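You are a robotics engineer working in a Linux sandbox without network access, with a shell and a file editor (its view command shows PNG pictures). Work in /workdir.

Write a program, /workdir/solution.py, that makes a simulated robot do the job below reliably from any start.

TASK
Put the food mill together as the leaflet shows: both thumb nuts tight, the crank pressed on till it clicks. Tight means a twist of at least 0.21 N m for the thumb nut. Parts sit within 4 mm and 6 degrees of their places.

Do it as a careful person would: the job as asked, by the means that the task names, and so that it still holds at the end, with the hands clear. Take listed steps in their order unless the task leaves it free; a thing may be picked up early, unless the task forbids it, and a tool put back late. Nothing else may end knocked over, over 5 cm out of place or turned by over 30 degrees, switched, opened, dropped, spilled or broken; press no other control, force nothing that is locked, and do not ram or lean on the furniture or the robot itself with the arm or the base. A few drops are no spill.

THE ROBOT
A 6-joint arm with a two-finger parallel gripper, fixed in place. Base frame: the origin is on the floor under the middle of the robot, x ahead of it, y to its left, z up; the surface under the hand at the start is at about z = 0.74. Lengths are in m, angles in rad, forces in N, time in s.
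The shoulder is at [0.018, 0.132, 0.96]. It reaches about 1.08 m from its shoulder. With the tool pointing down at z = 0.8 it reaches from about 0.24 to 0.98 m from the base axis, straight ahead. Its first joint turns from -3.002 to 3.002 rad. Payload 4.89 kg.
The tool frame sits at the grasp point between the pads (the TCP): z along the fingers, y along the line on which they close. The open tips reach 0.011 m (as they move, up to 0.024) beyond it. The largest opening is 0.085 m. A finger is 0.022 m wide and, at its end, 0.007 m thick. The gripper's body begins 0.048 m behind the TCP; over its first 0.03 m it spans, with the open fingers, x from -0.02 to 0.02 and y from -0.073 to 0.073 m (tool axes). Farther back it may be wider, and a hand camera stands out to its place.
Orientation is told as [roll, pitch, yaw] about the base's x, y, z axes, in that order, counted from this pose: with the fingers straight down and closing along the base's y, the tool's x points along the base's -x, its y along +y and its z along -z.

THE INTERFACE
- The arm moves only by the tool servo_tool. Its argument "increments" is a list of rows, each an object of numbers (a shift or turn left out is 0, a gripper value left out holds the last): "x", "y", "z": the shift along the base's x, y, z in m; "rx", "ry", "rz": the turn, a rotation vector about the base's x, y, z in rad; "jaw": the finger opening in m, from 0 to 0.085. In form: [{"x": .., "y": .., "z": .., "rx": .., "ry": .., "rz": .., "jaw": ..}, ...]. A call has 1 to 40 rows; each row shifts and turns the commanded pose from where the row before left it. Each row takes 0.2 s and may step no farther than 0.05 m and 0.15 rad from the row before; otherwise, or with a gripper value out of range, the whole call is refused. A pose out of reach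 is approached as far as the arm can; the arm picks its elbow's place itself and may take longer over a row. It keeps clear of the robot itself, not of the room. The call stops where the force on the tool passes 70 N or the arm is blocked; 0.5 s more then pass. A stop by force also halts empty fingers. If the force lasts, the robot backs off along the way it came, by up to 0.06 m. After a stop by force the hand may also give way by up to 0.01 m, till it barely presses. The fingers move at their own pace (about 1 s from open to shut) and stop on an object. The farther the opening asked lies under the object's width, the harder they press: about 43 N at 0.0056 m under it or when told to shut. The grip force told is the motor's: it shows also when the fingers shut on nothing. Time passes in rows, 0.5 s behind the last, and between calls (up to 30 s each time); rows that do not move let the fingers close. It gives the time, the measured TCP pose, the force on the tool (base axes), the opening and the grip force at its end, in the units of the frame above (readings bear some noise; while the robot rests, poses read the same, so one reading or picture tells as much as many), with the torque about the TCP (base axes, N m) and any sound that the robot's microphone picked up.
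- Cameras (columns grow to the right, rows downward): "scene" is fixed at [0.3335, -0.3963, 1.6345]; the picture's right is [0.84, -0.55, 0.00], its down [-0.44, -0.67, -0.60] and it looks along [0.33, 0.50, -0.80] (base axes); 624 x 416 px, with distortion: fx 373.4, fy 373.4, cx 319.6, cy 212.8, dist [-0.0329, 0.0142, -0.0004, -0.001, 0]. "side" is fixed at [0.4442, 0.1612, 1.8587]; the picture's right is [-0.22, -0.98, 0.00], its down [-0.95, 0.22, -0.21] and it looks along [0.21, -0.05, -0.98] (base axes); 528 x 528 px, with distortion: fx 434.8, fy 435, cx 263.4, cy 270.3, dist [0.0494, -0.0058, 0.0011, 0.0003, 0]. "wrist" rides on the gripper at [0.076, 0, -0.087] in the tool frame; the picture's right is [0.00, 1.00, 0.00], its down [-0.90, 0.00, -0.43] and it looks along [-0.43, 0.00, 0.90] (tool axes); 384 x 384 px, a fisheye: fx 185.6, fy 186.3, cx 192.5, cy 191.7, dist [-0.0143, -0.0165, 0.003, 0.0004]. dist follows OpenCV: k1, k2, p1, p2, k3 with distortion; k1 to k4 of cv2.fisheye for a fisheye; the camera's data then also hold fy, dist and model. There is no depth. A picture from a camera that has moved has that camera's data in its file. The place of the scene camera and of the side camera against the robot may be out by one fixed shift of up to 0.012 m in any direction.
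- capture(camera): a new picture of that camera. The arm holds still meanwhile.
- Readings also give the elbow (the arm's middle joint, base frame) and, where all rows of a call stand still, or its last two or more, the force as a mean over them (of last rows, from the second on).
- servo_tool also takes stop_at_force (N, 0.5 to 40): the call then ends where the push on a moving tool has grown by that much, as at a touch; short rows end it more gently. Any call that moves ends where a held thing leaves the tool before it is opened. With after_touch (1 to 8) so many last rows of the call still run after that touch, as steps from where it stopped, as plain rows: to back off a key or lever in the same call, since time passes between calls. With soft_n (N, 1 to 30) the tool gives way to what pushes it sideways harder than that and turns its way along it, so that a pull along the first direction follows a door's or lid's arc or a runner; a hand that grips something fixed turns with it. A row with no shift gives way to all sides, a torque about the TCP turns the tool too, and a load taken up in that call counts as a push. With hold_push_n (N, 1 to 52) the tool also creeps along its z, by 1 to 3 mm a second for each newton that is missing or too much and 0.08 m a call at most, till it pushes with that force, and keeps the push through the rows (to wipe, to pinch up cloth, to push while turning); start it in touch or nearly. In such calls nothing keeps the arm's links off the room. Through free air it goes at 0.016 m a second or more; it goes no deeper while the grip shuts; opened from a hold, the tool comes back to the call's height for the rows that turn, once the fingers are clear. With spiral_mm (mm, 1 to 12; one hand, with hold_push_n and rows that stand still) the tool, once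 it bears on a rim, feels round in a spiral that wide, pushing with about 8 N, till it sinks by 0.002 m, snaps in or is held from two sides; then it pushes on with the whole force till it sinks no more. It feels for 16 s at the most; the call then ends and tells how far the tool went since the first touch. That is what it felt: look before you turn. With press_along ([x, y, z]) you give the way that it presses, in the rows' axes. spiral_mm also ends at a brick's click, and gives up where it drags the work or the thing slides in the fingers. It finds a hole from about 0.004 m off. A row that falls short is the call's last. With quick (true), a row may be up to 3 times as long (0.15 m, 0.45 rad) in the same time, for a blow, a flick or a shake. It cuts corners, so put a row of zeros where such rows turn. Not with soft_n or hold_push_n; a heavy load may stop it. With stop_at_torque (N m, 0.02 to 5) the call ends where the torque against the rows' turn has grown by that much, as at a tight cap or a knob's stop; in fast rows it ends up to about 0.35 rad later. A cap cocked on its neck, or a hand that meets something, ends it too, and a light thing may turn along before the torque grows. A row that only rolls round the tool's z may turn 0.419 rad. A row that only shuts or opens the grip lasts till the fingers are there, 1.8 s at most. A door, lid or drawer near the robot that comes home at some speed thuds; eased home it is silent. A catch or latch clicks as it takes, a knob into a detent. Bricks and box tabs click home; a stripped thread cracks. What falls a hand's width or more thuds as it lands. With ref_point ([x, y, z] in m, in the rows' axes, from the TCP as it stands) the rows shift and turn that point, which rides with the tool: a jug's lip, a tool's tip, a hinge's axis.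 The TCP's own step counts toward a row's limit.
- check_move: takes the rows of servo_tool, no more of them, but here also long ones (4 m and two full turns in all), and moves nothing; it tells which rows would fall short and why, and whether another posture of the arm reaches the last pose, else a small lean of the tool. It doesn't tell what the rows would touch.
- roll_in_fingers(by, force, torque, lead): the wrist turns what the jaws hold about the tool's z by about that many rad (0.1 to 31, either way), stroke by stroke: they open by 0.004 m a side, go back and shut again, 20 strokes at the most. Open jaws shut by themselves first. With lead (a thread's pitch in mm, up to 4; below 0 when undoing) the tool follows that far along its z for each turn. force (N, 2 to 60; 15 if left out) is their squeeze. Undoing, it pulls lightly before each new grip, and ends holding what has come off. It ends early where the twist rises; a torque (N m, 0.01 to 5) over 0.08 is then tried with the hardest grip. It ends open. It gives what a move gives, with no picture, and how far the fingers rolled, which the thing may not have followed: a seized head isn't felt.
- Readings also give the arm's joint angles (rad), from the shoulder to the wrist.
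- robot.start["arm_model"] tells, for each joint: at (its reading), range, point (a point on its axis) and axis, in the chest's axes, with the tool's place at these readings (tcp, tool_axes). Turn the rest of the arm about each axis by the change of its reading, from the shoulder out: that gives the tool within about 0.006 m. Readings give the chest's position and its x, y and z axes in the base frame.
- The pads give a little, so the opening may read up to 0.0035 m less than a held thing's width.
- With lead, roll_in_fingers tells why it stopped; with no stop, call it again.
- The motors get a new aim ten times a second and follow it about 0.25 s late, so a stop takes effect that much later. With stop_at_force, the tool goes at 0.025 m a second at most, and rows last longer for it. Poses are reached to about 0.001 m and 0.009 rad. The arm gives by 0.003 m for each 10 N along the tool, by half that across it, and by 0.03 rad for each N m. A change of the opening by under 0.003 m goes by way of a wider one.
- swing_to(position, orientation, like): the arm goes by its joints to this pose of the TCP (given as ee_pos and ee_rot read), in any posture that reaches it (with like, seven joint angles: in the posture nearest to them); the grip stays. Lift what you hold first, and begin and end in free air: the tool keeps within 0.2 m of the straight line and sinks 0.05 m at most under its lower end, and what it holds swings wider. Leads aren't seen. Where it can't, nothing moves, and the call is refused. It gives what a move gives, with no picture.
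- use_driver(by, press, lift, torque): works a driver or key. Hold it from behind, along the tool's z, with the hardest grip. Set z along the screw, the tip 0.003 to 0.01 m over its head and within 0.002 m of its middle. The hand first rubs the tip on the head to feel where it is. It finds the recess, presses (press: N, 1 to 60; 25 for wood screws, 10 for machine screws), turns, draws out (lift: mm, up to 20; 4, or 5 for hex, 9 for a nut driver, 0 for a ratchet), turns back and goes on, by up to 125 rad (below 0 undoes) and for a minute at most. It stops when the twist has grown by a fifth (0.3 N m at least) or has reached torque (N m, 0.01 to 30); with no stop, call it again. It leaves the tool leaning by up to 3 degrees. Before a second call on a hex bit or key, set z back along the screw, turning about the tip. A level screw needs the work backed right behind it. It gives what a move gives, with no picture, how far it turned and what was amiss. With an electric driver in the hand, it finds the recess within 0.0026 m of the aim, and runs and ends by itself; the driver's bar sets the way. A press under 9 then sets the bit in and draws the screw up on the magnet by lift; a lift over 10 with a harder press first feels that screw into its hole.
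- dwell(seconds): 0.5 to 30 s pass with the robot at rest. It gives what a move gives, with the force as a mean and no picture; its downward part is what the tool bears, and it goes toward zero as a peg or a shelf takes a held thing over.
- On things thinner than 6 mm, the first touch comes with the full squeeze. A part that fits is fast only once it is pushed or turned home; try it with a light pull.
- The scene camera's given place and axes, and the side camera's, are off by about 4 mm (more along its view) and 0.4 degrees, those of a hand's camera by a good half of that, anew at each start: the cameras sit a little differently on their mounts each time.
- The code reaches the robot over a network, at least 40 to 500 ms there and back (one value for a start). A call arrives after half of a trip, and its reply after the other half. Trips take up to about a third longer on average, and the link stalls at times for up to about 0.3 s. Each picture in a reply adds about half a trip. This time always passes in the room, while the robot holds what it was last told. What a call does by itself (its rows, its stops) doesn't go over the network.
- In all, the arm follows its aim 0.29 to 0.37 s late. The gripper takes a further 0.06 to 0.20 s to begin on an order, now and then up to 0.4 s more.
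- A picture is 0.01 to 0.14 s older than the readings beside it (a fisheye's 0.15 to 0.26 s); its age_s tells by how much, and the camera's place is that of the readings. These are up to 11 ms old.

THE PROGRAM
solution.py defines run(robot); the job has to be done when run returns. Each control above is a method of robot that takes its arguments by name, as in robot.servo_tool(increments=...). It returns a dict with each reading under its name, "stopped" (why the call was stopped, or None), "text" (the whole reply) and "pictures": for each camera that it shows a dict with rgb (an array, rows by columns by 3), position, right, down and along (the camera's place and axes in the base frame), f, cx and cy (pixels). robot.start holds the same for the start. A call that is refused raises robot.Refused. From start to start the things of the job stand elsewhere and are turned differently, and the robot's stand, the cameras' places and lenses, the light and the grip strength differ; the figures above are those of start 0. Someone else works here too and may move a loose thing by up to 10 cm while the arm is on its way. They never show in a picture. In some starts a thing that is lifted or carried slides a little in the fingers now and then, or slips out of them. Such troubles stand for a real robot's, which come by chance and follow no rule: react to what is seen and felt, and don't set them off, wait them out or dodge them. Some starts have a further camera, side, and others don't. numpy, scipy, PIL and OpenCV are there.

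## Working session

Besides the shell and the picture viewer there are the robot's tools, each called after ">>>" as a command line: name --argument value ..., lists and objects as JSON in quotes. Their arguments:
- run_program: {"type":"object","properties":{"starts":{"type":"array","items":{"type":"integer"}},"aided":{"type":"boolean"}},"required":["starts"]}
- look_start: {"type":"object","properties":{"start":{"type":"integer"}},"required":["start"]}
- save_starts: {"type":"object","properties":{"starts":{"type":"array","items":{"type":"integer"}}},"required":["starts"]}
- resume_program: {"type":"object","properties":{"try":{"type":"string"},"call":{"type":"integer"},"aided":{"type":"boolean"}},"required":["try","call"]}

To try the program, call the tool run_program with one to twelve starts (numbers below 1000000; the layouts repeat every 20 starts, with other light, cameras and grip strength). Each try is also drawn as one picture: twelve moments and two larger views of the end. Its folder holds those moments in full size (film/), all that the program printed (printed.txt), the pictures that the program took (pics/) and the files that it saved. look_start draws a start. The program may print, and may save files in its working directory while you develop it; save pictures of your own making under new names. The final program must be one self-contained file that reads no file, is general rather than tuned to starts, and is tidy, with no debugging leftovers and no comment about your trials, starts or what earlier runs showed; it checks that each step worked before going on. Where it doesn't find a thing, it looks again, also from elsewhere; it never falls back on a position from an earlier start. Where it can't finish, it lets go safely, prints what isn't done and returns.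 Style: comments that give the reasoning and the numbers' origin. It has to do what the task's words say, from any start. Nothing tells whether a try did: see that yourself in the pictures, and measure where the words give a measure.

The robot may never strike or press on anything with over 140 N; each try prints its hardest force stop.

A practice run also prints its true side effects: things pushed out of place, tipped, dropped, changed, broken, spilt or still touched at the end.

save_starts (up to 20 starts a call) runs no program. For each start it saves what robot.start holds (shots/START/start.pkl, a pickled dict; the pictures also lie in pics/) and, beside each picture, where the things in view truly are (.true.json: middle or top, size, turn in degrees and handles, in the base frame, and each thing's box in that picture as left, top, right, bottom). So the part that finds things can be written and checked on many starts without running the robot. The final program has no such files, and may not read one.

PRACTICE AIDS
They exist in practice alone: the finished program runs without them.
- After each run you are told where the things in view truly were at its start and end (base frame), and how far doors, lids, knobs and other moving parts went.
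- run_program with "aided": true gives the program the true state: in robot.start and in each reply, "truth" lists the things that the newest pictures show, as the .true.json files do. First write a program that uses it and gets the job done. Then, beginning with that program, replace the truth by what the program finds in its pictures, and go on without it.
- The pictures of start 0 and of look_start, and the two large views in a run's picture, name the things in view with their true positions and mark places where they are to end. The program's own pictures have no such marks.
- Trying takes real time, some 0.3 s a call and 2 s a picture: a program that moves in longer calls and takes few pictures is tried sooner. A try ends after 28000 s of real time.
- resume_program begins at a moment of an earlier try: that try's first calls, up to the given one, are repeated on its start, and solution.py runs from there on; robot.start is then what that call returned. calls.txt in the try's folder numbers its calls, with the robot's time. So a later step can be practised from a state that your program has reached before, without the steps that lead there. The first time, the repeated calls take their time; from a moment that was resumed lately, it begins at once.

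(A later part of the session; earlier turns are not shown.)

```bash
cd /workdir; ls; ls src dev; cat src/00_head.py src/10_shape.py
```

```text
dev
pics
runs
shots
solution.py
src
start0
v
dev:
ba.py
base0.py
cam0.py
e1.py
e2.py
e3.py
e4.py
e5.py
e6.py
env.py
gt.pkl
gt.py
m1.py
m2.py
m3.py
meas.py
o1
o2
spy.py
t1.py
x_006_start13.npy
x_006_start6.npy

src:
00_head.py
10_shape.py
20_parts.py
30_view.py
50_arm.py
"""Puts the food mill together in the leaflet's order.

Every part has a small solid model. It is found by matching the model's outline
and colours in pictures of the hand camera, gripped, measured again in the
fingers, set in its place by touch, and then checked by sight and by feel.

Poses are 4 x 4 matrices in the base frame. Units are m, rad, N and s, except
in the models, which are drawn in mm.
"""
import itertools

import cv2
import numpy as np
from scipy import ndimage
from scipy.spatial import cKDTree
from scipy.spatial.transform import Rotation

MM = 0.001
DEG = np.pi / 180
X, Y, Z = np.eye(3)


# ---------------------------------------------------------------- geometry

def turn(vector):
    return cv2.Rodrigues(np.asarray(vector, float))[0]


def turn_vector(rotation):
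    return Rotation.from_matrix(rotation).as_rotvec()


def unit(v):
    v = np.asarray(v, float)
    return v / (np.linalg.norm(v, axis=-1, keepdims=True) + 1e-12)


def norm(v):
    return np.linalg.norm(v, axis=-1)


def angle_between(a, b):
    return np.arctan2(norm(np.cross(a, b)), np.dot(a, b))


def swing(a, b):
    """The shortest rotation that takes direction a to direction b."""
    return turn(unit(np.cross(a, b)) * angle_between(a, b))


def pose(position=(0, 0, 0), rotation=np.eye(3)):
    matrix = np.eye(4)
    matrix[:3, :3], matrix[:3, 3] = rotation, position
    return matrix


def spin(vector):
    return pose(rotation=turn(vector))


def inverse(matrix):
    return pose(-matrix[:3, :3].T @ matrix[:3, 3], matrix[:3, :3].T)


def apply(matrix, points):
    return np.asarray(points) @ matrix[:3, :3].T + matrix[:3, 3]


def raised(matrix, height):
    return pose(Z * height) @ matrix


def heading(v):
    return np.arctan2(v[1], v[0])


def tilt_of(matrix):
    return angle_between(matrix[:3, 2], Z)


FINGERS_DOWN = turn(Y * np.pi)


# ------------------------------------------------------------------ models

STEEL, BLACK, RED, CREAM, WOOD, ANY = range(6)
SKETCH_EDGES, SKETCH_SPOTS = 48, 16


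def lathe(profile, paint, sides=32, x=0.0, y=0.0):
    """A turned piece; (radius, height) runs anticlockwise round its section."""
    angles = (np.arange(sides) + 0.5) * 2 * np.pi / sides
    rings = [np.c_[x + r * np.cos(angles), y + r * np.sin(angles), np.full(sides, z)]
             for r, z in profile]
    return np.array(rings), paint


def cylinder(radius, low, high, paint, **where):
    return lathe([(0, low), (radius, low), (radius, high), (0, high)], paint, **where)


def hole(radius, low, high, paint, x):
    """The two edges of a drilled hole; the plate round it stays solid."""
    lip = radius + 0.01
    return lathe([(lip, high), (radius, high), (radius, low), (lip, low)], paint, 16, x)


def block(xs, ys, zs, paint):
    corners = np.array([(xs[0], ys[0]), (xs[1], ys[0]), (xs[1], ys[1]), (xs[0], ys[1])], float)
    middle = np.tile(corners.mean(0), (4, 1))
    layers = [(middle, zs[0]), (corners, zs[0]), (corners, zs[1]), (middle, zs[1])]
    return np.array([np.c_[ring, np.full(4, z)] for ring, z in layers]), paint


def spread(weights, count):
    """Picks count items evenly by weight; gives their indices and the fraction into each."""
    total = np.cumsum(weights)
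    marks = (np.arange(count) + 0.5) / count * total[-1]
    index = np.searchsorted(total, marks)
    return index, 1 - (total[index] - marks) / weights[index]


class Shape:
    """A solid of pieces, each a stack of closed rings, that tells how it looks from a point."""

    def __init__(self, pieces):
        self.pieces = pieces
        quads, paints, edges, sides = [], [], [], []
        for rings, paint in pieces:
            ring = rings * MM
            ahead = np.roll(ring, -1, 1)
            quad = np.stack([ring[:-1], ahead[:-1], ahead[1:], ring[1:]], 2)
            face = len(paints) + np.arange(quad.shape[0] * quad.shape[1]).reshape(quad.shape[:2])
            quads.append(quad.reshape(-1, 4, 3))
            paints += [paint] * face.size
            edges += [np.stack([ring[1:-1], ahead[1:-1]], 2), np.stack([ring[:-1], ring[1:]], 2)]
            sides += [np.stack([face[:-1], face[1:]], 2), np.stack([np.roll(face, 1, 1), face], 2)]
        quads = np.concatenate(quads)
        self.edges = np.concatenate([e.reshape(-1, 2, 3) for e in edges])
        self.sides = np.concatenate([s.reshape(-1, 2) for s in sides])
        self.middles = quads.mean(1)
        self.normals = unit(np.cross(quads[:, 2] - quads[:, 0], quads[:, 3] - quads[:, 1]))
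        self.sharp = self.normals[self.sides].prod(1).sum(1) < np.cos(55 * DEG)

        triangles = np.concatenate([quads[:, [0, 1, 2]], quads[:, [0, 2, 3]]])
        area = norm(np.cross(triangles[:, 1] - triangles[:, 0], triangles[:, 2] - triangles[:, 0])) / 2
        self.triangles = triangles[area > 3e-8]
        # About one point to each 3 mm square: fine enough for clearances of a few mm.
        index, _ = spread(area, int(np.clip(area.sum() / (3 * MM) ** 2, 400, 6000)))
        shares = np.random.default_rng(0).dirichlet(np.ones(3), len(index))
        self.skin = np.einsum('nk,nkd->nd', shares, triangles[index])
        self.skin_normals = self.normals[index % len(quads)]
        self.skin_paints = np.array(paints)[index % len(quads)]

        self.corners = np.unique(quads.reshape(-1, 3).round(5), axis=0)
        self.centre = (self.corners.min(0) + self.corners.max(0)) / 2
        self.radius = norm(self.corners - self.centre).max()
        self.sketches = {}

    def unhidden(self, points, eye):
        """Which points no face covers. A face must be 0.8 mm nearer, so that none hides its own edge."""
        a, b, c = np.moveaxis(self.triangles - eye, 1, 0)
        duals = np.stack([np.cross(b, c), np.cross(c, a), np.cross(a, b)])
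        volume = (a * duals[0]).sum(1)
        front = volume < -1e-13
        duals = (duals[:, front] / volume[front, None]).astype(np.float32)
        rays = (points - eye - 0.8 * MM * unit(points - eye)).astype(np.float32)
        u, v, w = duals @ rays.T
        return ~((np.minimum(np.minimum(u, v), w) > -1e-4) & (u + v + w > 1)).any(0)

    def outline(self, eye, count):
        """Points and directions on the silhouette and the sharp edges that show from eye."""
        facing = (((eye - self.middles) * self.normals).sum(1) > 0)[self.sides]
        edges = self.edges[(facing[:, 0] != facing[:, 1]) | (self.sharp & facing.any(1))]
        along = edges[:, 1] - edges[:, 0]
        index, share = spread(norm(np.cross(along, unit(edges[:, 0] - eye))), count)
        points = edges[index, 0] + share[:, None] * along[index]
        shown = self.unhidden(points, eye)
        return points[shown], unit(along[index[shown]])

    def surface(self, eye, count):
        """Points that show from eye, with their paints."""
        frontal = (unit(eye - self.skin) * self.skin_normals).sum(1)
        index, _ = spread(np.maximum(frontal - 0.2, 0), count)
        index = index[self.unhidden(self.skin[index], eye)]
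        return self.skin[index], self.skin_paints[index]

    def sketch(self, direction):
        """A coarse look from a direction of whole numbers: rows of point, edge direction, paint."""
        if direction not in self.sketches:
            eye = self.centre + max(0.27, 2 * self.radius) * unit(np.add(direction, (0.01, 0.02, 0.03)))
            points, along = self.outline(eye, 2 * SKETCH_EDGES)
            spots, paints = self.surface(eye, 2 * SKETCH_SPOTS)
            edges = np.c_[points, along, np.zeros(len(points))]
            spots = np.c_[spots, np.zeros_like(spots), paints]
            self.sketches[direction] = np.vstack([edges[spread(np.ones(len(edges)), SKETCH_EDGES)[0]],
                                                  spots[spread(np.ones(len(spots)), SKETCH_SPOTS)[0]]])
        return self.sketches[direction]


def joined(placed):
    """One shape out of (shape, pose) pairs."""
    return Shape([(apply(at, rings * MM) / MM, paint)
                  for shape, at in placed for rings, paint in shape.pieces])


def tip_reach(opening):
    """How far the finger tips lie beyond the TCP.

    They swing on links 57.5 mm long, which gives the stated 11 mm open and 24 mm shut.
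    """
    return np.sqrt(0.0575 ** 2 - (opening / 2 - 0.0057) ** 2) - 0.033


def hand_boxes(opening):
    """The hand as boxes (low and high corner, tool frame): the two pads come first."""
    half, tip = opening / 2, tip_reach(opening)
    finger = np.array([
        [(-0.011, half, tip - 0.038), (0.011, half + 0.0075, tip)],                  # pad
        [(-0.008, half + 0.007, tip - 0.04), (0.008, half + 0.0135, tip - 0.005)],   # its backing
        [(-0.019, half + 0.002, tip - 0.06), (0.019, half + 0.018, tip - 0.038)],    # knuckle
        [(-0.014, half + 0.012, tip - 0.075), (0.014, half + 0.034, tip - 0.043)],   # outer link
        [(-0.02, half / 2 + 0.002, -0.08), (0.02, half / 2 + 0.022, tip - 0.055)],   # inner link
        [(-0.014, 0.02, -0.095), (0.014, 0.062 + 0.26 * half, tip - 0.07)]])         # drive link
    body = np.array([
        [(-0.021, -0.04, -0.09), (0.021, 0.04, -0.063)],      # palm
        [(-0.041, -0.041, -0.3), (0.041, 0.041, -0.09)],      # flange and wrist
        [(-0.063, -0.017, -0.135), (-0.03, 0.017, -0.088)],   # box opposite the camera
        [(0.03, -0.017, -0.135), (0.1, 0.017, -0.079)]])      # camera and its bracket
    pairs = np.stack([finger, np.sort(finger * (1, -1, 1), axis=1)], 1).reshape(-1, 2, 3)
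    return np.concatenate([pairs, body])


def box_corners(boxes):
    picks = np.array(list(itertools.product((0, 1), repeat=3)))
    return boxes[:, picks, np.arange(3)]
```

```bash
cd /workdir; cat src/20_parts.py
```

```text
# The overall sizes are the parts' stated ones; the details are read off close pictures.
POST_X, POST_TOP, STUD_TOP = 90, 128, 165


def stand_pieces():
    pieces = [block((-114.2, 114.2), (-74.6, 74.6), (-1, 10.6), RED),
              lathe([(42.5, 11), (42.5, 13.5), (39, 13.5), (39, 11), (38.99, 11)], RED, 48)]
    for x in (-POST_X, POST_X):
        pieces += [lathe([(14, 10.6), (8.6, 24), (8.6, POST_TOP), (0, POST_TOP)], RED, 24, x),
                   lathe([(3.8, POST_TOP), (3.8, 162.5), (2.9, STUD_TOP), (0, STUD_TOP)], STEEL, 16, x)]
    return pieces


def bowl_pieces():
    return [lathe([(0, 0), (33.5, 0), (36.5, 7.5), (44, 11.8), (51, 17.5), (55.6, 24), (58.4, 35.7),
                   (60.6, 46.7), (62.2, 50.2), (58.4, 51.4), (56.5, 45.7), (54.6, 35.7), (52, 25),
                   (41, 14), (30, 8), (0, 8)], CREAM, 40)]


def hopper_pieces():
    pieces = [lathe([(39.9, 3), (39.9, 0), (49.5, 0), (49.5, 10), (67.4, 65), (65.2, 65), (47.6, 10),
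                     (47.6, 3.8), (39.9, 3.8), (39.9, 3)], ANY, 48)]
    for side in (-1, 1):
        pieces += [block(sorted((side * 66, side * 104.7)), (-13.9, 13.9), (62, 65), STEEL),
                   hole(4.9, 62, 65, STEEL, side * POST_X)]
    return pieces


def disc_pieces():
    return [cylinder(44.6, 0, 3, STEEL, sides=48),
            lathe([(9.81, 3), (9.8, 3), (9.8, 18), (4.2, 18), (4.2, 3)], BLACK, 24)]


def rotor_pieces():
    pieces = [lathe([(0, 0), (3.8, 0), (3.8, 14), (12, 14), (12, 26.2), (4.8, 26.2), (4.8, 96.3),
                     (3.1, 98.7), (0, 98.7)], STEEL, 24)]
    for start in (0, 180):
        # A blade climbs 23.3 mm over 150 degrees; its end rings shrink to a point to close it.
        shares = np.r_[0, np.linspace(0, 1, 6), 1]
        rings = np.array([[turn(Z * (start + 150 * s) * DEG) @ (r, 0, 0.4 + 23.3 * s + h)
                           for r, h in ((12, 0), (12, 1.5), (41.1, 1.5), (41.1, 0))] for s in shares])
        rings[0], rings[-1] = rings[0].mean(0), rings[-1].mean(0)
        pieces.append((rings, STEEL))
    return pieces


def bar_pieces():
    return [block((-104.8, 104.8), (-13.8, 13.8), (0.4, 9.8), RED), hole(5.6, 0.4, 9.8, RED, 0),
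            hole(4.5, 0.4, 9.8, RED, -POST_X), hole(4.5, 0.4, 9.8, RED, POST_X)]


def nut_pieces():
    return [lathe([(4.3, 5), (14, 5), (14, 17), (4.3, 17), (4.3, 5)], BLACK, 10),
            lathe([(4.3, 5), (4.3, 0), (9, 0), (9, 5)], BLACK, 10)]


def crank_pieces():
    return [lathe([(5.3, 15), (5.3, 0), (10.9, 0), (10.9, 22.8), (0, 22.8)], STEEL, 24),
            block((8, 65.2), (-6.5, 6.5), (17.2, 21), STEEL),
            lathe([(7.4, 21), (11.9, 45), (10.9, 51.5), (8.8, 55.4), (0, 55.8)], WOOD, 24, 58)]


def leaflet_pieces():
    """A card 420 mm wide that leans back by 28 degrees, to a height of 265 mm."""
    rings, paint = block((0, 1.5), (-210, 210), (0, 300), CREAM)
    return [(rings @ turn(Y * 28 * DEG).T, paint)]


class Grasp:
    """A way to hold a part: where the finger tips end (mm), where they point and along what they close."""

    def __init__(self, tips, pointing, closing, width, play, cost=0.0):
        self.width, self.opening, self.cost = width * MM, (width + 2 * play) * MM, cost
        self.tips = np.multiply(tips, MM)
        self.hand = pose(self.tips - pointing * tip_reach(self.width),
                         np.column_stack([np.cross(closing, pointing), closing, pointing]))


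def rim_grasps(radius, height, slope, width, bearings):
    """One finger inside a flaring wall and one outside, both along the wall."""
    return [Grasp(turn(Z * bearing * DEG) @ (radius, 0, height), -frame[:, 2], side * frame[:, 0], width, 11, cost)
            for bearing, cost in bearings for side in (-1, 1)
            for frame in [turn(Z * bearing * DEG) @ turn(Y * slope * DEG)]]


def pinch_grasps(middle, depth, width, bearings, leans, play=8, cost=0.0):
    """Across an upright piece, the tips depth beyond its middle; the hand may lean about the closing line."""
    grasps = []
    for bearing, lean in itertools.product(bearings, leans):
        closing = turn(Z * bearing * DEG) @ X
        pointing = turn(closing * lean * DEG) @ -Z
        # A leaning finger, 22 mm wide, is drawn back so that its corner goes no lower.
        short = min(11 * abs(np.sin(lean * DEG)), max(depth - 3, 0))
        grasps.append(Grasp(middle + pointing * (depth - short), pointing, closing, width, play, cost + abs(lean) / 15))
    return grasps


def lying(*poses):
    """Rotations of a part from (lean, bearing of its low side, number of headings)."""
    return np.array([turn(Z * 2 * np.pi * k / count) @ turn(turn(Z * bearing * DEG) @ Y * lean * DEG)
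                     for lean, bearing, count in poses for k in range(count)])


class Kind:
    """A kind of part: its model, how it may lie (usual, or fallen over) and how to hold it.

    fold tells how often its model looks the same in a full turn; 0 stands for round.
    """

    def __init__(self, name, pieces, fold, usual, fallen=(), grasps=()):
        self.name, self.shape, self.fold, self.grasps = name, Shape(pieces), fold, grasps
        self.usual, self.anyhow = lying(*usual), lying(*usual, *fallen)


LEANS = (0, -15, 15, -30, 30, -45, 45, -60, 60, -90, 90, -120, 120, -150, 150)
STAND = Kind('stand', stand_pieces(), 2, [(0, 0, 45)])
LEAFLET = Kind('leaflet', leaflet_pieces(), 1, [(0, 0, 144)])
BOWL = Kind('bowl', bowl_pieces(), 0, [(0, 0, 1), (8, 0, 8), (15, 0, 15)], [(30, 0, 24)],
            rim_grasps(55.8, 32, 13, 4, [(b, 0) for b in range(0, 360, 20)]))
HOPPER = Kind('hopper', hopper_pieces(), 2, [(0, 0, 45), (10, 0, 48), (10, 90, 48)],
              [(lean, b, 48) for lean in (25, 72) for b in (30, 90, 150)],
              rim_grasps(58.9, 42, 17.9, 2.5, [(side + b, abs(b) / 15) for side in (-90, 90) for b in (0, -20, 20, -40, 40)]))
DISC = Kind('sieve disc', disc_pieces(), 0, [(0, 0, 1), (10, 0, 8), (22, 0, 15)], [(156, 0, 24)],
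            pinch_grasps((0, 0, 11.5), 6, 20, range(0, 360, 20), LEANS[:5]))
ROTOR = Kind('rotor', rotor_pieces(), 2, [(0, 0, 23), (13, 60, 24), (13, 90, 25), (13, 120, 24)],
             [(lean, b, 36) for lean in (35, 112) for b in range(0, 180, 30)],
             pinch_grasps((0, 0, 80), 16, 10, range(0, 360, 20), LEANS[:9], 11))
BAR = Kind('bridge bar', bar_pieces(), 2, [(0, 0, 45)], [(90, 90, 45), (8, 0, 72)],
           pinch_grasps((0, 0, 5), 8, 28, (-90, 90), LEANS[:5])
           + pinch_grasps((0, 0, 5), 3, 28, (-90, 90), (0,), cost=1))
NUT = Kind('thumb nut', nut_pieces(), 10, [(0, 0, 4), (20, 0, 8), (47, 0, 12), (90, 0, 24)], [(135, 0, 20), (180, 0, 4)],
           pinch_grasps((0, 0, 11), 7, 26.6, range(0, 360, 36), LEANS, 6))
CRANK = Kind('crank', crank_pieces(), 1, [(3, 0, 48), (16, 0, 48), (27, 0, 48), (81, 88, 48), (81, -88, 48)],
             [(lean, b, 24) for lean in (45, 75, 105, 135, 165) for b in range(0, 360, 45)],
             pinch_grasps((0, 0, 13), 9, 22, (-90, 90), LEANS[:7], 7)
             + pinch_grasps((58, 0, 44), 7, 24, range(0, 360, 20), LEANS, 7, cost=10))
```

```bash
cd /workdir; cat src/30_view.py
```

```text
# ------------------------------------------------------------------ seeing

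def sample(image, pixels, method=cv2.INTER_LINEAR):
    """The image's values at an n x m x 2 array of pixel positions."""
    return cv2.remap(image, np.ascontiguousarray(pixels, np.float32), None, method)


class View:
    """One picture with its camera. mount is the camera's true pose in its stated frame."""

    def __init__(self, picture, mount=None, hand=None, opening=None):
        self.rgb, self.hand = picture['rgb'], hand
        axes = np.column_stack([picture[k] for k in ('right', 'down', 'along')])
        self.stated = pose(picture['position'], Rotation.from_matrix(axes).as_matrix())
        self.mount = np.eye(4) if mount is None else mount
        self.focal = np.array([picture['f'], picture.get('fy', picture['f'])])
        self.middle = np.array([picture['cx'], picture['cy']])
        self.dist = np.array(picture.get('dist', np.zeros(5)), float)
        self.fisheye = picture.get('model') == 'fisheye'

        self.usable = np.zeros(self.rgb.shape[:2], np.uint8)
        self.usable[3:-3, 3:-3] = 1
        if self.fisheye:
            rows, columns = np.indices(self.usable.shape)
            self.usable[np.hypot(columns - self.middle[0], rows - self.middle[1]) > self.middle.min() - 7] = 0
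        if hand is not None:
            for corners in box_corners(hand_boxes(opening)[:-3]):
                self.cover(apply(hand, corners))
        # The root lifts the dark tones, so that edges on black parts count too;
        # dividing by the median takes the exposure out.
        self.level = np.median(self.rgb[self.usable > 0].max(1))
        tones = (100 * ((self.rgb + 4.0) / self.level) ** 0.7).astype(np.float32)
        self.slopes = [cv2.Scharr(tones, -1, *order, scale=1 / 32) for order in ((1, 0), (0, 1))]
        self.chart = None

    @property
    def frame(self):
        return self.stated @ self.mount

    @property
    def eye(self):
        return self.frame[:3, 3]

    def project(self, points):
        x, y, z = np.moveaxis(apply(inverse(self.frame), points), -1, 0)
        k = self.dist
        if self.fisheye:
            r = np.hypot(x, y) + 1e-12
            t = np.arctan2(r, z)
            s = np.minimum(t * t, 2.0)
            gain = t * (1 + s * (k[0] + s * (k[1] + s * (k[2] + s * k[3])))) / r
            flat = [x * gain, y * gain]
        else:
            x, y = x / np.maximum(z, 1e-3), y / np.maximum(z, 1e-3)
            s = np.minimum(x * x + y * y, 2.0)
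            gain = 1 + s * (k[0] + s * (k[1] + s * k[4]))
            flat = [x * gain + 2 * k[2] * x * y + k[3] * (s + 2 * x * x),
                    y * gain + 2 * k[3] * x * y + k[2] * (s + 2 * y * y)]
        return np.stack(flat, -1) * self.focal + self.middle

    def project_with_slope(self, points):
        """Pixels (n x 2) and how they move per metre along the base's axes (n x 3 x 2)."""
        pixels = self.project(points[:, None] + 1e-4 * np.eye(4, 3))
        return pixels[:, 3], (pixels[:, :3] - pixels[:, 3:]) / 1e-4

    def shows(self, pixels):
        columns, rows = np.moveaxis(np.round(pixels).astype(int), -1, 0)
        height, width = self.usable.shape
        return self.usable[rows.clip(0, height - 1), columns.clip(0, width - 1)] > 0

    def cover(self, points):
        """Rules out the pixels behind a convex thing, with 2 pixels to spare."""
        hull = cv2.convexHull(np.round(self.project(points)).astype(np.int32))
        cv2.fillConvexPoly(self.usable, hull, 0)
        cv2.polylines(self.usable, [hull], True, 0, 3)

    def paints(self, rgb):
        """How well colours suit each paint, from 0 to 1 along a last axis.

        The limits are log ratios, wide enough for the cameras' colour casts: wood
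        has a red-to-blue ratio of 0.5 to 0.8 and steel one under 0.3, red paint
        a red-to-green ratio over 0.5, and black is half as bright as the room.
        """
        def ramp(values, none, full):
            return np.clip((values - none) / (full - none), 0, 1)

        red, green, blue = np.moveaxis(np.log((rgb.astype(np.float32) + 4) / np.float32(self.level)), -1, 0)
        warmth, redness, light = red - blue, red - green, np.maximum(np.maximum(red, green), blue)
        grey = ramp(warmth, 0.55, 0.33) * ramp(redness, -0.2, -0.08)
        return np.stack([grey,
                         ramp(light, -0.15, -0.5) * ramp(abs(redness), 0.4, 0.22),
                         ramp(redness, 0.38, 0.55),
                         grey * ramp(light, -0.45, -0.05),
                         ramp(warmth, 0.35, 0.55) * ramp(redness, 0.6, 0.45),
                         ramp(redness, 0.6, 0.45) * ramp(redness, -0.25, -0.1)], -1)

    def charts(self):
        """Pictures, one under the other, of the nearness to an edge in 8 directions and of the paints."""
        if self.chart is None:
            strongest = np.hypot(*self.slopes).argmax(2)[..., None]
            dx, dy = (np.take_along_axis(s, strongest, 2)[..., 0] for s in self.slopes)
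            edge = cv2.Canny(np.int16(dx * 50), np.int16(dy * 50), 45 * EDGE_GRAIN, 80 * EDGE_GRAIN, L2gradient=True)
            edge, direction = (edge > 0) & (self.usable > 0), np.arctan2(dx, -dy)
            layers = []
            for k in range(8):
                alike = edge & (abs(np.sin(direction - k * np.pi / 8)) < np.sin(22 * DEG))
                layers.append(np.exp(-0.5 * (cv2.distanceTransform(np.uint8(~alike), cv2.DIST_L2, 3).clip(0, 20) / 2) ** 2))
            layers = np.concatenate([layers, np.moveaxis(self.paints(self.rgb), -1, 0)])
            layers[:, self.usable == 0] = UNSEEN
            self.chart = np.uint8(255 * np.vstack(layers))
        return self.chart

    def match_edges(self, shape, at, count, reach):
        """Pairs the model's outline with the picture's edges within about reach pixels.

        Gives for each outline point its place, the pixels it moves across the edge
        per metre, the way to the edge in pixels, and the edge's clearness (0 to 1).
        """
        points, along = shape.outline(apply(inverse(at), self.eye), count)
        points, along = apply(at, points), along @ at[:3, :3].T
        pixels, slope = self.project_with_slope(points)
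        shown = self.shows(pixels)
        points, along, pixels, slope = points[shown], along[shown], pixels[shown], slope[shown]
        if not len(points):
            return points, points, np.zeros(0), np.zeros(0)
        tangent = unit(np.einsum('nk,nkd->nd', along, slope))
        normal = tangent[:, ::-1] * (1, -1)
        steps = np.arange(-np.ceil(2.2 * reach) - 1, np.ceil(2.2 * reach) + 1.1, 0.5)
        line = pixels[:, None] + steps[:, None] * normal[:, None]
        slopes = np.stack([sample(s, line, cv2.INTER_CUBIC) for s in self.slopes], -1)
        across = norm(np.einsum('nscd,nd->nsc', slopes, normal))
        lengthwise = norm(np.einsum('nscd,nd->nsc', slopes, tangent))
        before, here, after = across[:, :-2], across[:, 1:-1], across[:, 2:]
        peak = (here > before) & (here >= after) & self.shows(line[:, 1:-1])
        offset = steps[1:-1] + 0.25 * (after - before) / np.maximum(2 * here - before - after, 1e-6) * peak
        strength = np.maximum(here - 1.5 * lengthwise[:, 1:-1], 0)
        clear = peak * strength ** 2 / (strength ** 2 + EDGE_GRAIN ** 2)
        best = (clear * strength ** 0.25 * np.exp(-0.5 * (offset / reach) ** 2)).argmax(1)
        each = np.arange(len(best))
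        return points, np.einsum('nkd,nd->nk', slope, normal), offset[each, best], clear[each, best]


# Tone steps per pixel below this are mostly the camera's grain or the wood's figure.
EDGE_GRAIN = 1.5
# A hidden point counts about as much as a chance match.
UNSEEN = 0.4
# How far a fit may leave its guess before that costs as much as a pixel: shifts, then turns.
FREE = np.r_[[0.01] * 3, [0.3] * 3]
LEVEL = np.r_[0.01, 0.01, 0.01, 1e-4, 1e-4, 0.3]


def nudged(at, about, step):
    return pose(about + step[:3]) @ spin(step[3:6]) @ pose(-about) @ at


def fit(shape, at, views, reaches=(4, 3, 2, 1.5, 1, 1), slack=FREE, count=260, mount=None):
    """Moves a model till its outline lies on the edges of all views (robust least squares).

    slack weighs the shift and turn from the guess, in the model's axes. If the
    views' common mount is given, it is corrected in place along with the pose.
    """
    guess = at
    axes = np.kron(np.eye(2), guess[:3, :3].T) / slack[:, None]
    for reach in reaches:
        about = apply(at, shape.centre)
        rows, misses, weights = [], [], []
        for view in views:
            points, slope, miss, clear = view.match_edges(shape, at, count, reach)
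            row = [slope, np.cross(points - about, slope)]
            if mount is not None:
                row += [-slope @ view.frame[:3, :3], -np.cross(points - view.eye, slope) @ view.frame[:3, :3]]
            rows.append(np.hstack(row))
            misses.append(miss)
            weights.append(clear)
        rows, misses, weights = np.vstack(rows), np.concatenate(misses), np.concatenate(weights)
        prior = np.zeros((rows.shape[1],) * 2)
        prior[:6, :6] = axes.T @ axes
        gone = np.r_[about - apply(guess, shape.centre), turn_vector(at[:3, :3] @ guess[:3, :3].T)]
        if mount is not None:
            # The mount is said to be off by some 2.5 mm and 0.25 degrees.
            prior[6:, 6:] = np.diag(np.repeat([2.5 * MM, 0.25 * DEG], 3) ** -2.0) * 4
            gone = np.r_[gone, mount[:3, 3], turn_vector(mount[:3, :3])]
        step = np.zeros(len(prior))
        for scale in reach * np.array([1, 0.7, 0.5, 0.5]):
            weighted = rows.T * (weights / (1 + ((misses - rows @ step) / scale) ** 2))
            step = np.linalg.solve(weighted @ rows + prior, weighted @ misses - prior @ gone)
        at = nudged(at, about, step)
        if mount is not None:
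            mount[:] = mount @ pose(step[6:9], turn(step[9:]))
    return at


def edge_agreement(shape, at, views, count=260):
    """The share of the outline that lies on an edge of the pictures, to about a pixel."""
    hits = [clear * np.exp(-0.5 * miss ** 2)
            for _, _, miss, clear in (view.match_edges(shape, at, count, 1) for view in views)]
    hits = np.concatenate(hits)
    return hits.sum() / max(len(hits), 0.2 * count)


def paint_agreement(shape, at, views):
    """How well the pictures' colours suit the model's paints, from 0 to 1."""
    marks = [[UNSEEN]]
    for view in views:
        points, paints = shape.surface(apply(inverse(at), view.eye), 60)
        pixels = view.project(apply(at, points))
        if len(pixels):
            marks.append(view.paints(sample(view.rgb, pixels[None])[0])[np.arange(len(paints)), paints][view.shows(pixels)])
    return np.concatenate(marks).mean()


def agreement(shape, at, views):
    return edge_agreement(shape, at, views) * paint_agreement(shape, at, views)


def nearest_views(views, point, count):
    """The views that show a point largest."""
    showing = [view for view in views if view.shows(view.project(point))]
    return sorted(showing, key=lambda view: norm(view.eye - point) / view.focal[0])[:count]


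def scan(shape, rotations, centres, shifts, views):
    """Rough scores of a model for each rotation (with its centre) at each small shift."""
    edges = paints = 0
    shifts = np.c_[np.ones(len(shifts)), shifts].T.astype(np.float32)
    for view in views:
        # Directions of view are rounded to some 11 degrees, so that few sketches are needed.
        directions = np.round(5 * np.einsum('aij,ai->aj', rotations, unit(view.eye - centres))).astype(int)
        sketch = np.array([shape.sketch(tuple(d)) for d in directions.tolist()])
        points = (sketch[..., :3] - shape.centre) @ rotations.transpose(0, 2, 1) + centres[:, None]
        along = (sketch[..., 3:6] @ rotations.transpose(0, 2, 1)).reshape(-1, 3)
        pixels, slope = view.project_with_slope(points.reshape(-1, 3))
        du, dv = np.einsum('nk,nkd->dn', along, slope)
        layer = (np.round(np.arctan2(dv, du) / (np.pi / 8)) % 8).reshape(len(sketch), -1)
        layer[:, SKETCH_EDGES:] = 8 + sketch[:, SKETCH_EDGES:, 6]
        u, v = (np.c_[pixels[:, k], slope[..., k]].astype(np.float32) @ shifts for k in (0, 1))
        height = view.rgb.shape[0]
        v = v.clip(0, height - 1) + np.float32(height * layer.reshape(-1, 1))
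        marks = cv2.remap(view.charts(), u, v, cv2.INTER_NEAREST, borderMode=cv2.BORDER_REPLICATE)
        marks = marks.reshape(len(sketch), -1, shifts.shape[1])
        edges = edges + marks[:, :SKETCH_EDGES].sum(1, dtype=np.uint16) / SKETCH_EDGES
        paints = paints + marks[:, SKETCH_EDGES:].sum(1, dtype=np.uint16) / SKETCH_SPOTS
    return edges * paints / (255 * len(views)) ** 2


TILE = 0.06


def lattice(half, step, heights=(0.0,)):
    """Points a step apart on a level square about the origin."""
    line = np.arange(-half + step / 2, half, step)
    return np.array(list(itertools.product(line, line, heights)))


def search(shape, rotations, tiles, views, tries=40, slack=FREE):
    """Finds a model that rests, in one of the rotations, on one of the tiles.

    All places are scored roughly, and the most promising are fitted.
    Gives (agreement, pose) pairs, the best first.
    """
    shifts = lattice(TILE / 2, 5 * MM)
    heights = -((shape.corners - shape.centre) @ rotations[:, 2].T).min(0)
    leads = []
    for tile in tiles:
        near = nearest_views(views, tile + Z * heights[0], 3)
        for first in range(0, len(rotations) if near else 0, 24):
            batch = slice(first, first + 24)
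            centres = tile + heights[batch, None] * Z
            scores = scan(shape, rotations[batch], centres, shifts, near)
            k, shift = np.unravel_index(scores.argmax(), scores.shape)
            # A place that few views show matches by chance more easily.
            leads.append((scores[k, shift] * (0.7 + 0.1 * len(near)),
                          pose(centres[k] + shifts[shift], rotations[batch][k]) @ pose(-shape.centre)))
    found = []
    for _, at in sorted(leads, key=lambda lead: -lead[0])[:tries]:
        near = nearest_views(views, apply(at, shape.centre), 4)
        if near:
            at = fit(shape, at, near, (3, 3, 2, 2, 1.5, 1, 1), slack, 160)
            found.append((agreement(shape, at, near) * min(1, 0.6 + 0.2 * len(near)), at))
    return sorted(found, key=lambda lead: -lead[0])
```

```bash
cd /workdir; cat src/50_arm.py; cat dev/spy.py dev/e6.py dev/env.py dev/t1.py
```

```text
# ------------------------------------------------------------------ moving

class Setback(Exception):
    """A step did not work out as it was tried."""


ROW_KEYS = ('x', 'y', 'z', 'rx', 'ry', 'rz')
OPEN = 0.085


def between(a, b, share):
    rotation = turn(share * turn_vector(b[:3, :3] @ a[:3, :3].T)) @ a[:3, :3]
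    return pose(a[:3, 3] + share * (b[:3, 3] - a[:3, 3]), rotation)


def gap(a, b):
    """The distance and the angle between two poses."""
    return norm(b[:3, 3] - a[:3, 3]), norm(turn_vector(b[:3, :3] @ a[:3, :3].T))


def straight(a, b, step=0.04):
    """The poses of a straight move, one to a row (whose limits are 0.05 m and 0.15 rad)."""
    distance, angle = gap(a, b)
    count = int(max(1, np.ceil(distance / step), np.ceil(angle / min(0.14, 14 * step))))
    return [between(a, b, (k + 1) / count) for k in range(count)]


class Arm:
    """Keeps the commanded pose (aim) beside the measured one (pose), and knows the arm's reach."""

    def __init__(self, robot):
        self.robot = robot
        start, model = robot.start, robot.start['arm_model']
        chest = pose(start['chest position'], np.transpose(start['chest axes']))
        self.joints = [k for k, axis in enumerate(model['axis']) if norm(axis) > 0.5]
        self.axes = unit(np.array(model['axis'])[self.joints]) @ chest[:3, :3].T
        self.points = apply(chest, np.array(model['point'])[self.joints])
        self.zero = np.array(model['at'])[self.joints]
        self.limits = np.array(model['range'])[self.joints]
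        self.tool = chest @ pose(model['tcp'], Rotation.from_matrix(np.transpose(model['tool_axes'])).as_matrix())
        self.base = self.points[0] * (1, 1, 0)
        self.mount = np.eye(4)
        self.read(start)
        self.aim = self.pose

    def read(self, reply):
        self.reply = reply
        self.pose = pose(reply['ee_pos'], Rotation.from_euler('xyz', reply['ee_rot']).as_matrix() @ FINGERS_DOWN)
        self.angles = np.array(reply['joint angles'])[self.joints]
        self.force, self.torque = np.array(reply['wrist_force']), np.array(reply['ft_torque'])
        self.opening, self.squeeze = reply['grip_width'], reply['grasp_force']
        return reply

    def forward(self, angles):
        """The tool's pose at these joint angles, and the joints' axes and points."""
        frame, axes, points = np.eye(4), [], []
        for axis, point, angle in zip(self.axes, self.points, angles - self.zero):
            axes.append(frame[:3, :3] @ axis)
            points.append(apply(frame, point))
            rotation = turn(axis * angle)
            frame = frame @ pose(point - rotation @ point, rotation)
        return frame @ self.tool, np.array(axes), np.array(points)

    def solve(self, target):
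        """The joint angles (elbow up) that reach a pose well inside the joints' ranges, or None."""
        angles = self.zero.copy()
        angles[0] += heading(target[:3, 3] - self.base) - heading(self.tool[:3, 3] - self.base)
        for _ in range(25):
            # The last joint only rolls the tool, so the first five are solved for its place and axis.
            tool, axes, points = self.forward(angles)
            miss = np.r_[target[:3, 3] - tool[:3, 3], 0.3 * (target[:3, 2] - tool[:3, 2])]
            if norm(miss) < 3e-4:
                break
            slope = np.c_[np.cross(axes, tool[:3, 3] - points), 0.3 * np.cross(axes, tool[:3, 2])][:5]
            step = np.linalg.solve(slope @ slope.T + 1e-5 * np.eye(5), slope @ miss)
            angles[:5] += step / max(1, abs(step).max() / 0.4)
        else:
            return None
        roll = angles[5] + heading(tool[:3, :3].T @ target[:3, 0])
        angles[5] = (roll + np.pi) % (2 * np.pi) - np.pi
        # A nearly straight elbow or wrist moves the tool poorly in one direction.
        spare = np.array([0.05, 0.05, 0.2, 0.05, 0.05, 0.06])
        inside = (angles > self.limits[:, 0] + spare) & (angles < self.limits[:, 1] - spare)
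        return angles if inside.all() and abs(np.sin(angles[4])) > 0.3 else None

    def outward(self, position):
        return unit((position - self.base) * (1, 1, 0))

    def upright(self, position, yaw=0.0):
        """Fingers straight down; at a yaw of 0 the camera is on the robot's side."""
        return pose(position, turn(Z * (heading(self.outward(position)) + yaw)) @ FINGERS_DOWN)

    def sweep(self, a, b):
        """Like straight, but the tool rolls the way round that the last joint allows."""
        lean = turn_vector(swing(a[:3, 2], b[:3, 2]))
        roll = heading((turn(lean) @ a[:3, :3]).T @ b[:3, 0])
        first, last = (self.solve(end) for end in (a, b))
        if last is not None:
            first = self.angles if first is None else first
            wanted = last[5] - first[5] - (last[0] - first[0])
            roll += 2 * np.pi * np.round((wanted - roll) / (2 * np.pi))
        count = int(max(1, np.ceil(gap(a, b)[0] / 0.04), np.ceil(np.hypot(norm(lean), roll) / 0.14)))
        return [pose(a[:3, 3] + s * (b[:3, 3] - a[:3, 3]), turn(s * lean) @ a[:3, :3] @ turn(Z * s * roll))
                for s in np.arange(1, count + 1) / count]

    def follow(self, poses, jaw=None, rest=0, **options):
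        """Runs through the poses, then stands for rest rows. Tells whether it got to the end."""
        rows = []
        for target in list(poses):
            # Rounded here, so that the aim kept is the very one that the robot adds up.
            step = np.r_[target[:3, 3] - self.aim[:3, 3],
                         turn_vector(target[:3, :3] @ self.aim[:3, :3].T)].round(4)
            self.aim = pose(self.aim[:3, 3] + step[:3], turn(step[3:]) @ self.aim[:3, :3])
            rows.append(dict(zip(ROW_KEYS, step.tolist())))
        rows += [{'z': 0.0} for _ in range(rest)]
        if jaw is not None:
            rows[0]['jaw'] = float(np.clip(jaw, 0, OPEN))
        for first in range(0, len(rows), 40):
            reply = self.read(self.robot.servo_tool(increments=rows[first:first + 40], **options))
            if reply['stopped'] or 'short' in reply['text']:
                self.aim = self.pose
                return False
        return True

    def move(self, target, step=0.04, **options):
        return self.follow(straight(self.aim, target, step), **options)

    def grip(self, opening, rest=2):
        self.follow([], jaw=opening, rest=rest)

    def look(self, camera='wrist'):
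        picture = self.robot.capture(camera=camera)['pictures'][camera]
        return View(picture, self.mount, self.pose, self.opening) if camera == 'wrist' else View(picture)


import pickle as _pk, time as _time, traceback as _tb
np.set_printoptions(precision=4, suppress=True, linewidth=200)
_USUAL = ('time_s', 'ee_pos', 'ee_rot', 'wrist_force', 'ft_torque', 'grip_width', 'grasp_force', 'joint angles', 'elbow', 'joints allow', 'chest ', 'taken')
_log = open('log.txt', 'w')
def log(*a): print(*a, file=_log, flush=True)
class Spy:
    def __init__(s, robot):
        s.r = robot; s.start = robot.start; s.Refused = robot.Refused; s.last = robot.start; s.n = 0; s.shots = []; s.tag = ''
    def __getattr__(s, name):
        def call(**kw):
            d = getattr(s.r, name)(**kw); s.n += 1
            if 'ee_pos' in d: s.last = d
            for c, p in d['pictures'].items():
                l = s.last
                s.shots.append(dict(p, cam=c, n=s.n, tag=s.tag, p=np.array(l['ee_pos']), R=Rotation.from_euler('xyz', l['ee_rot']).as_matrix() @ FINGERS_DOWN, jaw=l['grip_width'], truth=d.get('truth')))
            a = {k: v for k, v in kw.items() if k != 'increments'}
            if 'increments' in kw:
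                a['n'] = len(kw['increments']); a['d'] = [round(sum(r.get(k, 0) for r in kw['increments']) * 1e3, 1) for k in 'xyz']
                if 'jaw' in kw['increments'][0]: a['jaw'] = round(kw['increments'][0]['jaw'], 4)
            log(f'#{s.n}', name[:5], a, *([d['time_s'], d['ee_pos'], 'F', d['wrist_force'], 'T', d['ft_torque'], 'w', d['grip_width'], d['grasp_force']] if 'ee_pos' in d else []),
                ' | '.join(l for l in d['text'].split('\n') if not l.startswith(_USUAL)))
            return d
        return call
_run = run
def run(robot):
    global SPY
    SPY = Spy(robot); t = _time.process_time()
    try: _run(SPY)
    except BaseException: log(_tb.format_exc()); raise
    finally:
        _pk.dump(SPY.shots, open('shots.pkl', 'wb')); log('cpu', _time.process_time() - t)
def run(robot):
    arm = Arm(robot)
    robot.tag = 'survey'
    arm.move(pose([*arm.pose[:2, 3], 1.0], arm.pose[:3, :3]))
    pic = robot.start['pictures']['scene']
    mid = pic['position'] + pic['along'] * (0.76 - pic['position'][2]) / pic['along'][2]
    h = heading(mid - arm.base)
    spots = [(0.54, a) for a in (54, 27, 0, -27, -54)] + [(0.78, a) for a in (-44, -22, 0, 22, 44)]
    for r, a in spots:
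        T = arm.upright(arm.base + turn(Z * (h + a * DEG)) @ (r, 0, 1.0))
        arm.follow(arm.sweep(arm.aim, T), rest=2); arm.look()
        if abs(a) == 54:
            for c in robot.start['pictures']:
                if c != 'wrist': arm.look(c)
import sys,pickle,glob,time,os
for f in sorted(glob.glob('/workdir/src/*.py')): exec(compile(open(f).read(),f,'exec'))
from cam0 import Cam,zoom,gam,grid,put,truth
np.set_printoptions(precision=2,suppress=True,linewidth=200)
def shots(run): return pickle.load(open(glob.glob(f'/workdir/runs/{run}/shots.pkl')[-1],'rb'))
def toview(s,M=None): return View(s,M,pose(s['p'],s['R']),s['jaw']) if s['cam']=='wrist' else View(s)
def survey(k): return shots(f'00[78]_start{k+20}')
def draw(v,shape,at,n=370,half=None,centre=None,count=300,dots=True):
    c=Cam(dict(rgb=v.rgb,position=v.eye,right=v.frame[:3,0],down=v.frame[:3,1],along=v.frame[:3,2],f=v.focal[0],fy=v.focal[1],cx=v.middle[0],cy=v.middle[1],dist=v.dist,model='fisheye' if v.fisheye else 'radial'))
    z=zoom(c,apply(at,shape.centre if centre is None else centre),half or shape.radius*1.05,n); im=gam(z.rgb).copy()
    p,_=shape.outline(apply(inverse(at),v.eye),count); p=apply(at,p)
    if dots:
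      for q,ok in zip(z.proj(p),v.shows(v.project(p))):
        x,y=np.round(q).astype(int)
        if 0<=x<n-1 and 0<=y<n-1: im[y,x]=im[y+1,x]=(0,255,0) if ok else (255,0,255)
    return im
NAMES={'mill stand':'stand','pulp bowl':'bowl','mill hopper':'hopper','sieve disc':'disc','mill rotor':'rotor','bridge bar':'bar','thumb nut':'nut','mill crank':'crank'}
from env import *
GT=pickle.load(open('gt.pkl','rb'))
names=sys.argv[1].split(','); ks=eval(sys.argv[2]) if len(sys.argv)>2 else range(20)
R={n:[] for n in names}; T={n:0 for n in names}
for k in ks:
    S=survey(k); V=[toview(s) for s in S if s['cam']=='wrist']
    h=heading(V[2].eye-(.06,0,0)); tiles=lattice(1.2,TILE,(0.746,)); q=(tiles-(.06,0,0))@turn(Z*h); r=norm(q[:,:2])
    tiles=tiles[(r>0.3)&(r<1.0)&(abs(np.arctan2(q[:,1],q[:,0]))<62*DEG)]
    for n in names:
        K=globals()[n.upper()]; t0=time.time(); F=search(K.shape,K.usual,tiles,V,slack=LEVEL if n in('stand','leaflet') else FREE); T[n]+=time.time()-t0
        if n=='leaflet': print(k,[(round(s,2),at[:3,3].round(3).tolist(),round(heading(at[:3,0])/DEG)) for s,at in F[:1]]); continue
        G=[g for g in GT[k] if g[0]==n]; c=lambda at:apply(at,K.shape.centre)
        wrong=max([s for s,at in F if all(norm(c(at)-c(g[1]))>0.03 for g in G)]+[0])
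        for g in G:
            s,at=max([(s,at) for s,at in F if norm(c(at)-c(g[1]))<0.03]+[(0,np.eye(4))],key=lambda f:f[0])
            e=norm(c(at)-c(g[1]))*1e3; a=angle_between(at[:3,2],g[1][:3,2])/DEG
            R[n].append((s,wrong))
            if e>5 or a>12 or s<wrong+.1: print(n,k,'s %.2f wrong %.2f err %.0f ang %.0f'%(s,wrong,e,a),'tilt',g[3]['tilt'])
for n in names:
    if R[n]: a=np.array(R[n]); print(n,'time %.1f'%(T[n]/len(ks)),'true',np.sort(a[:,0])[:4],'wrong',np.sort(a[:,1])[-4:])
```

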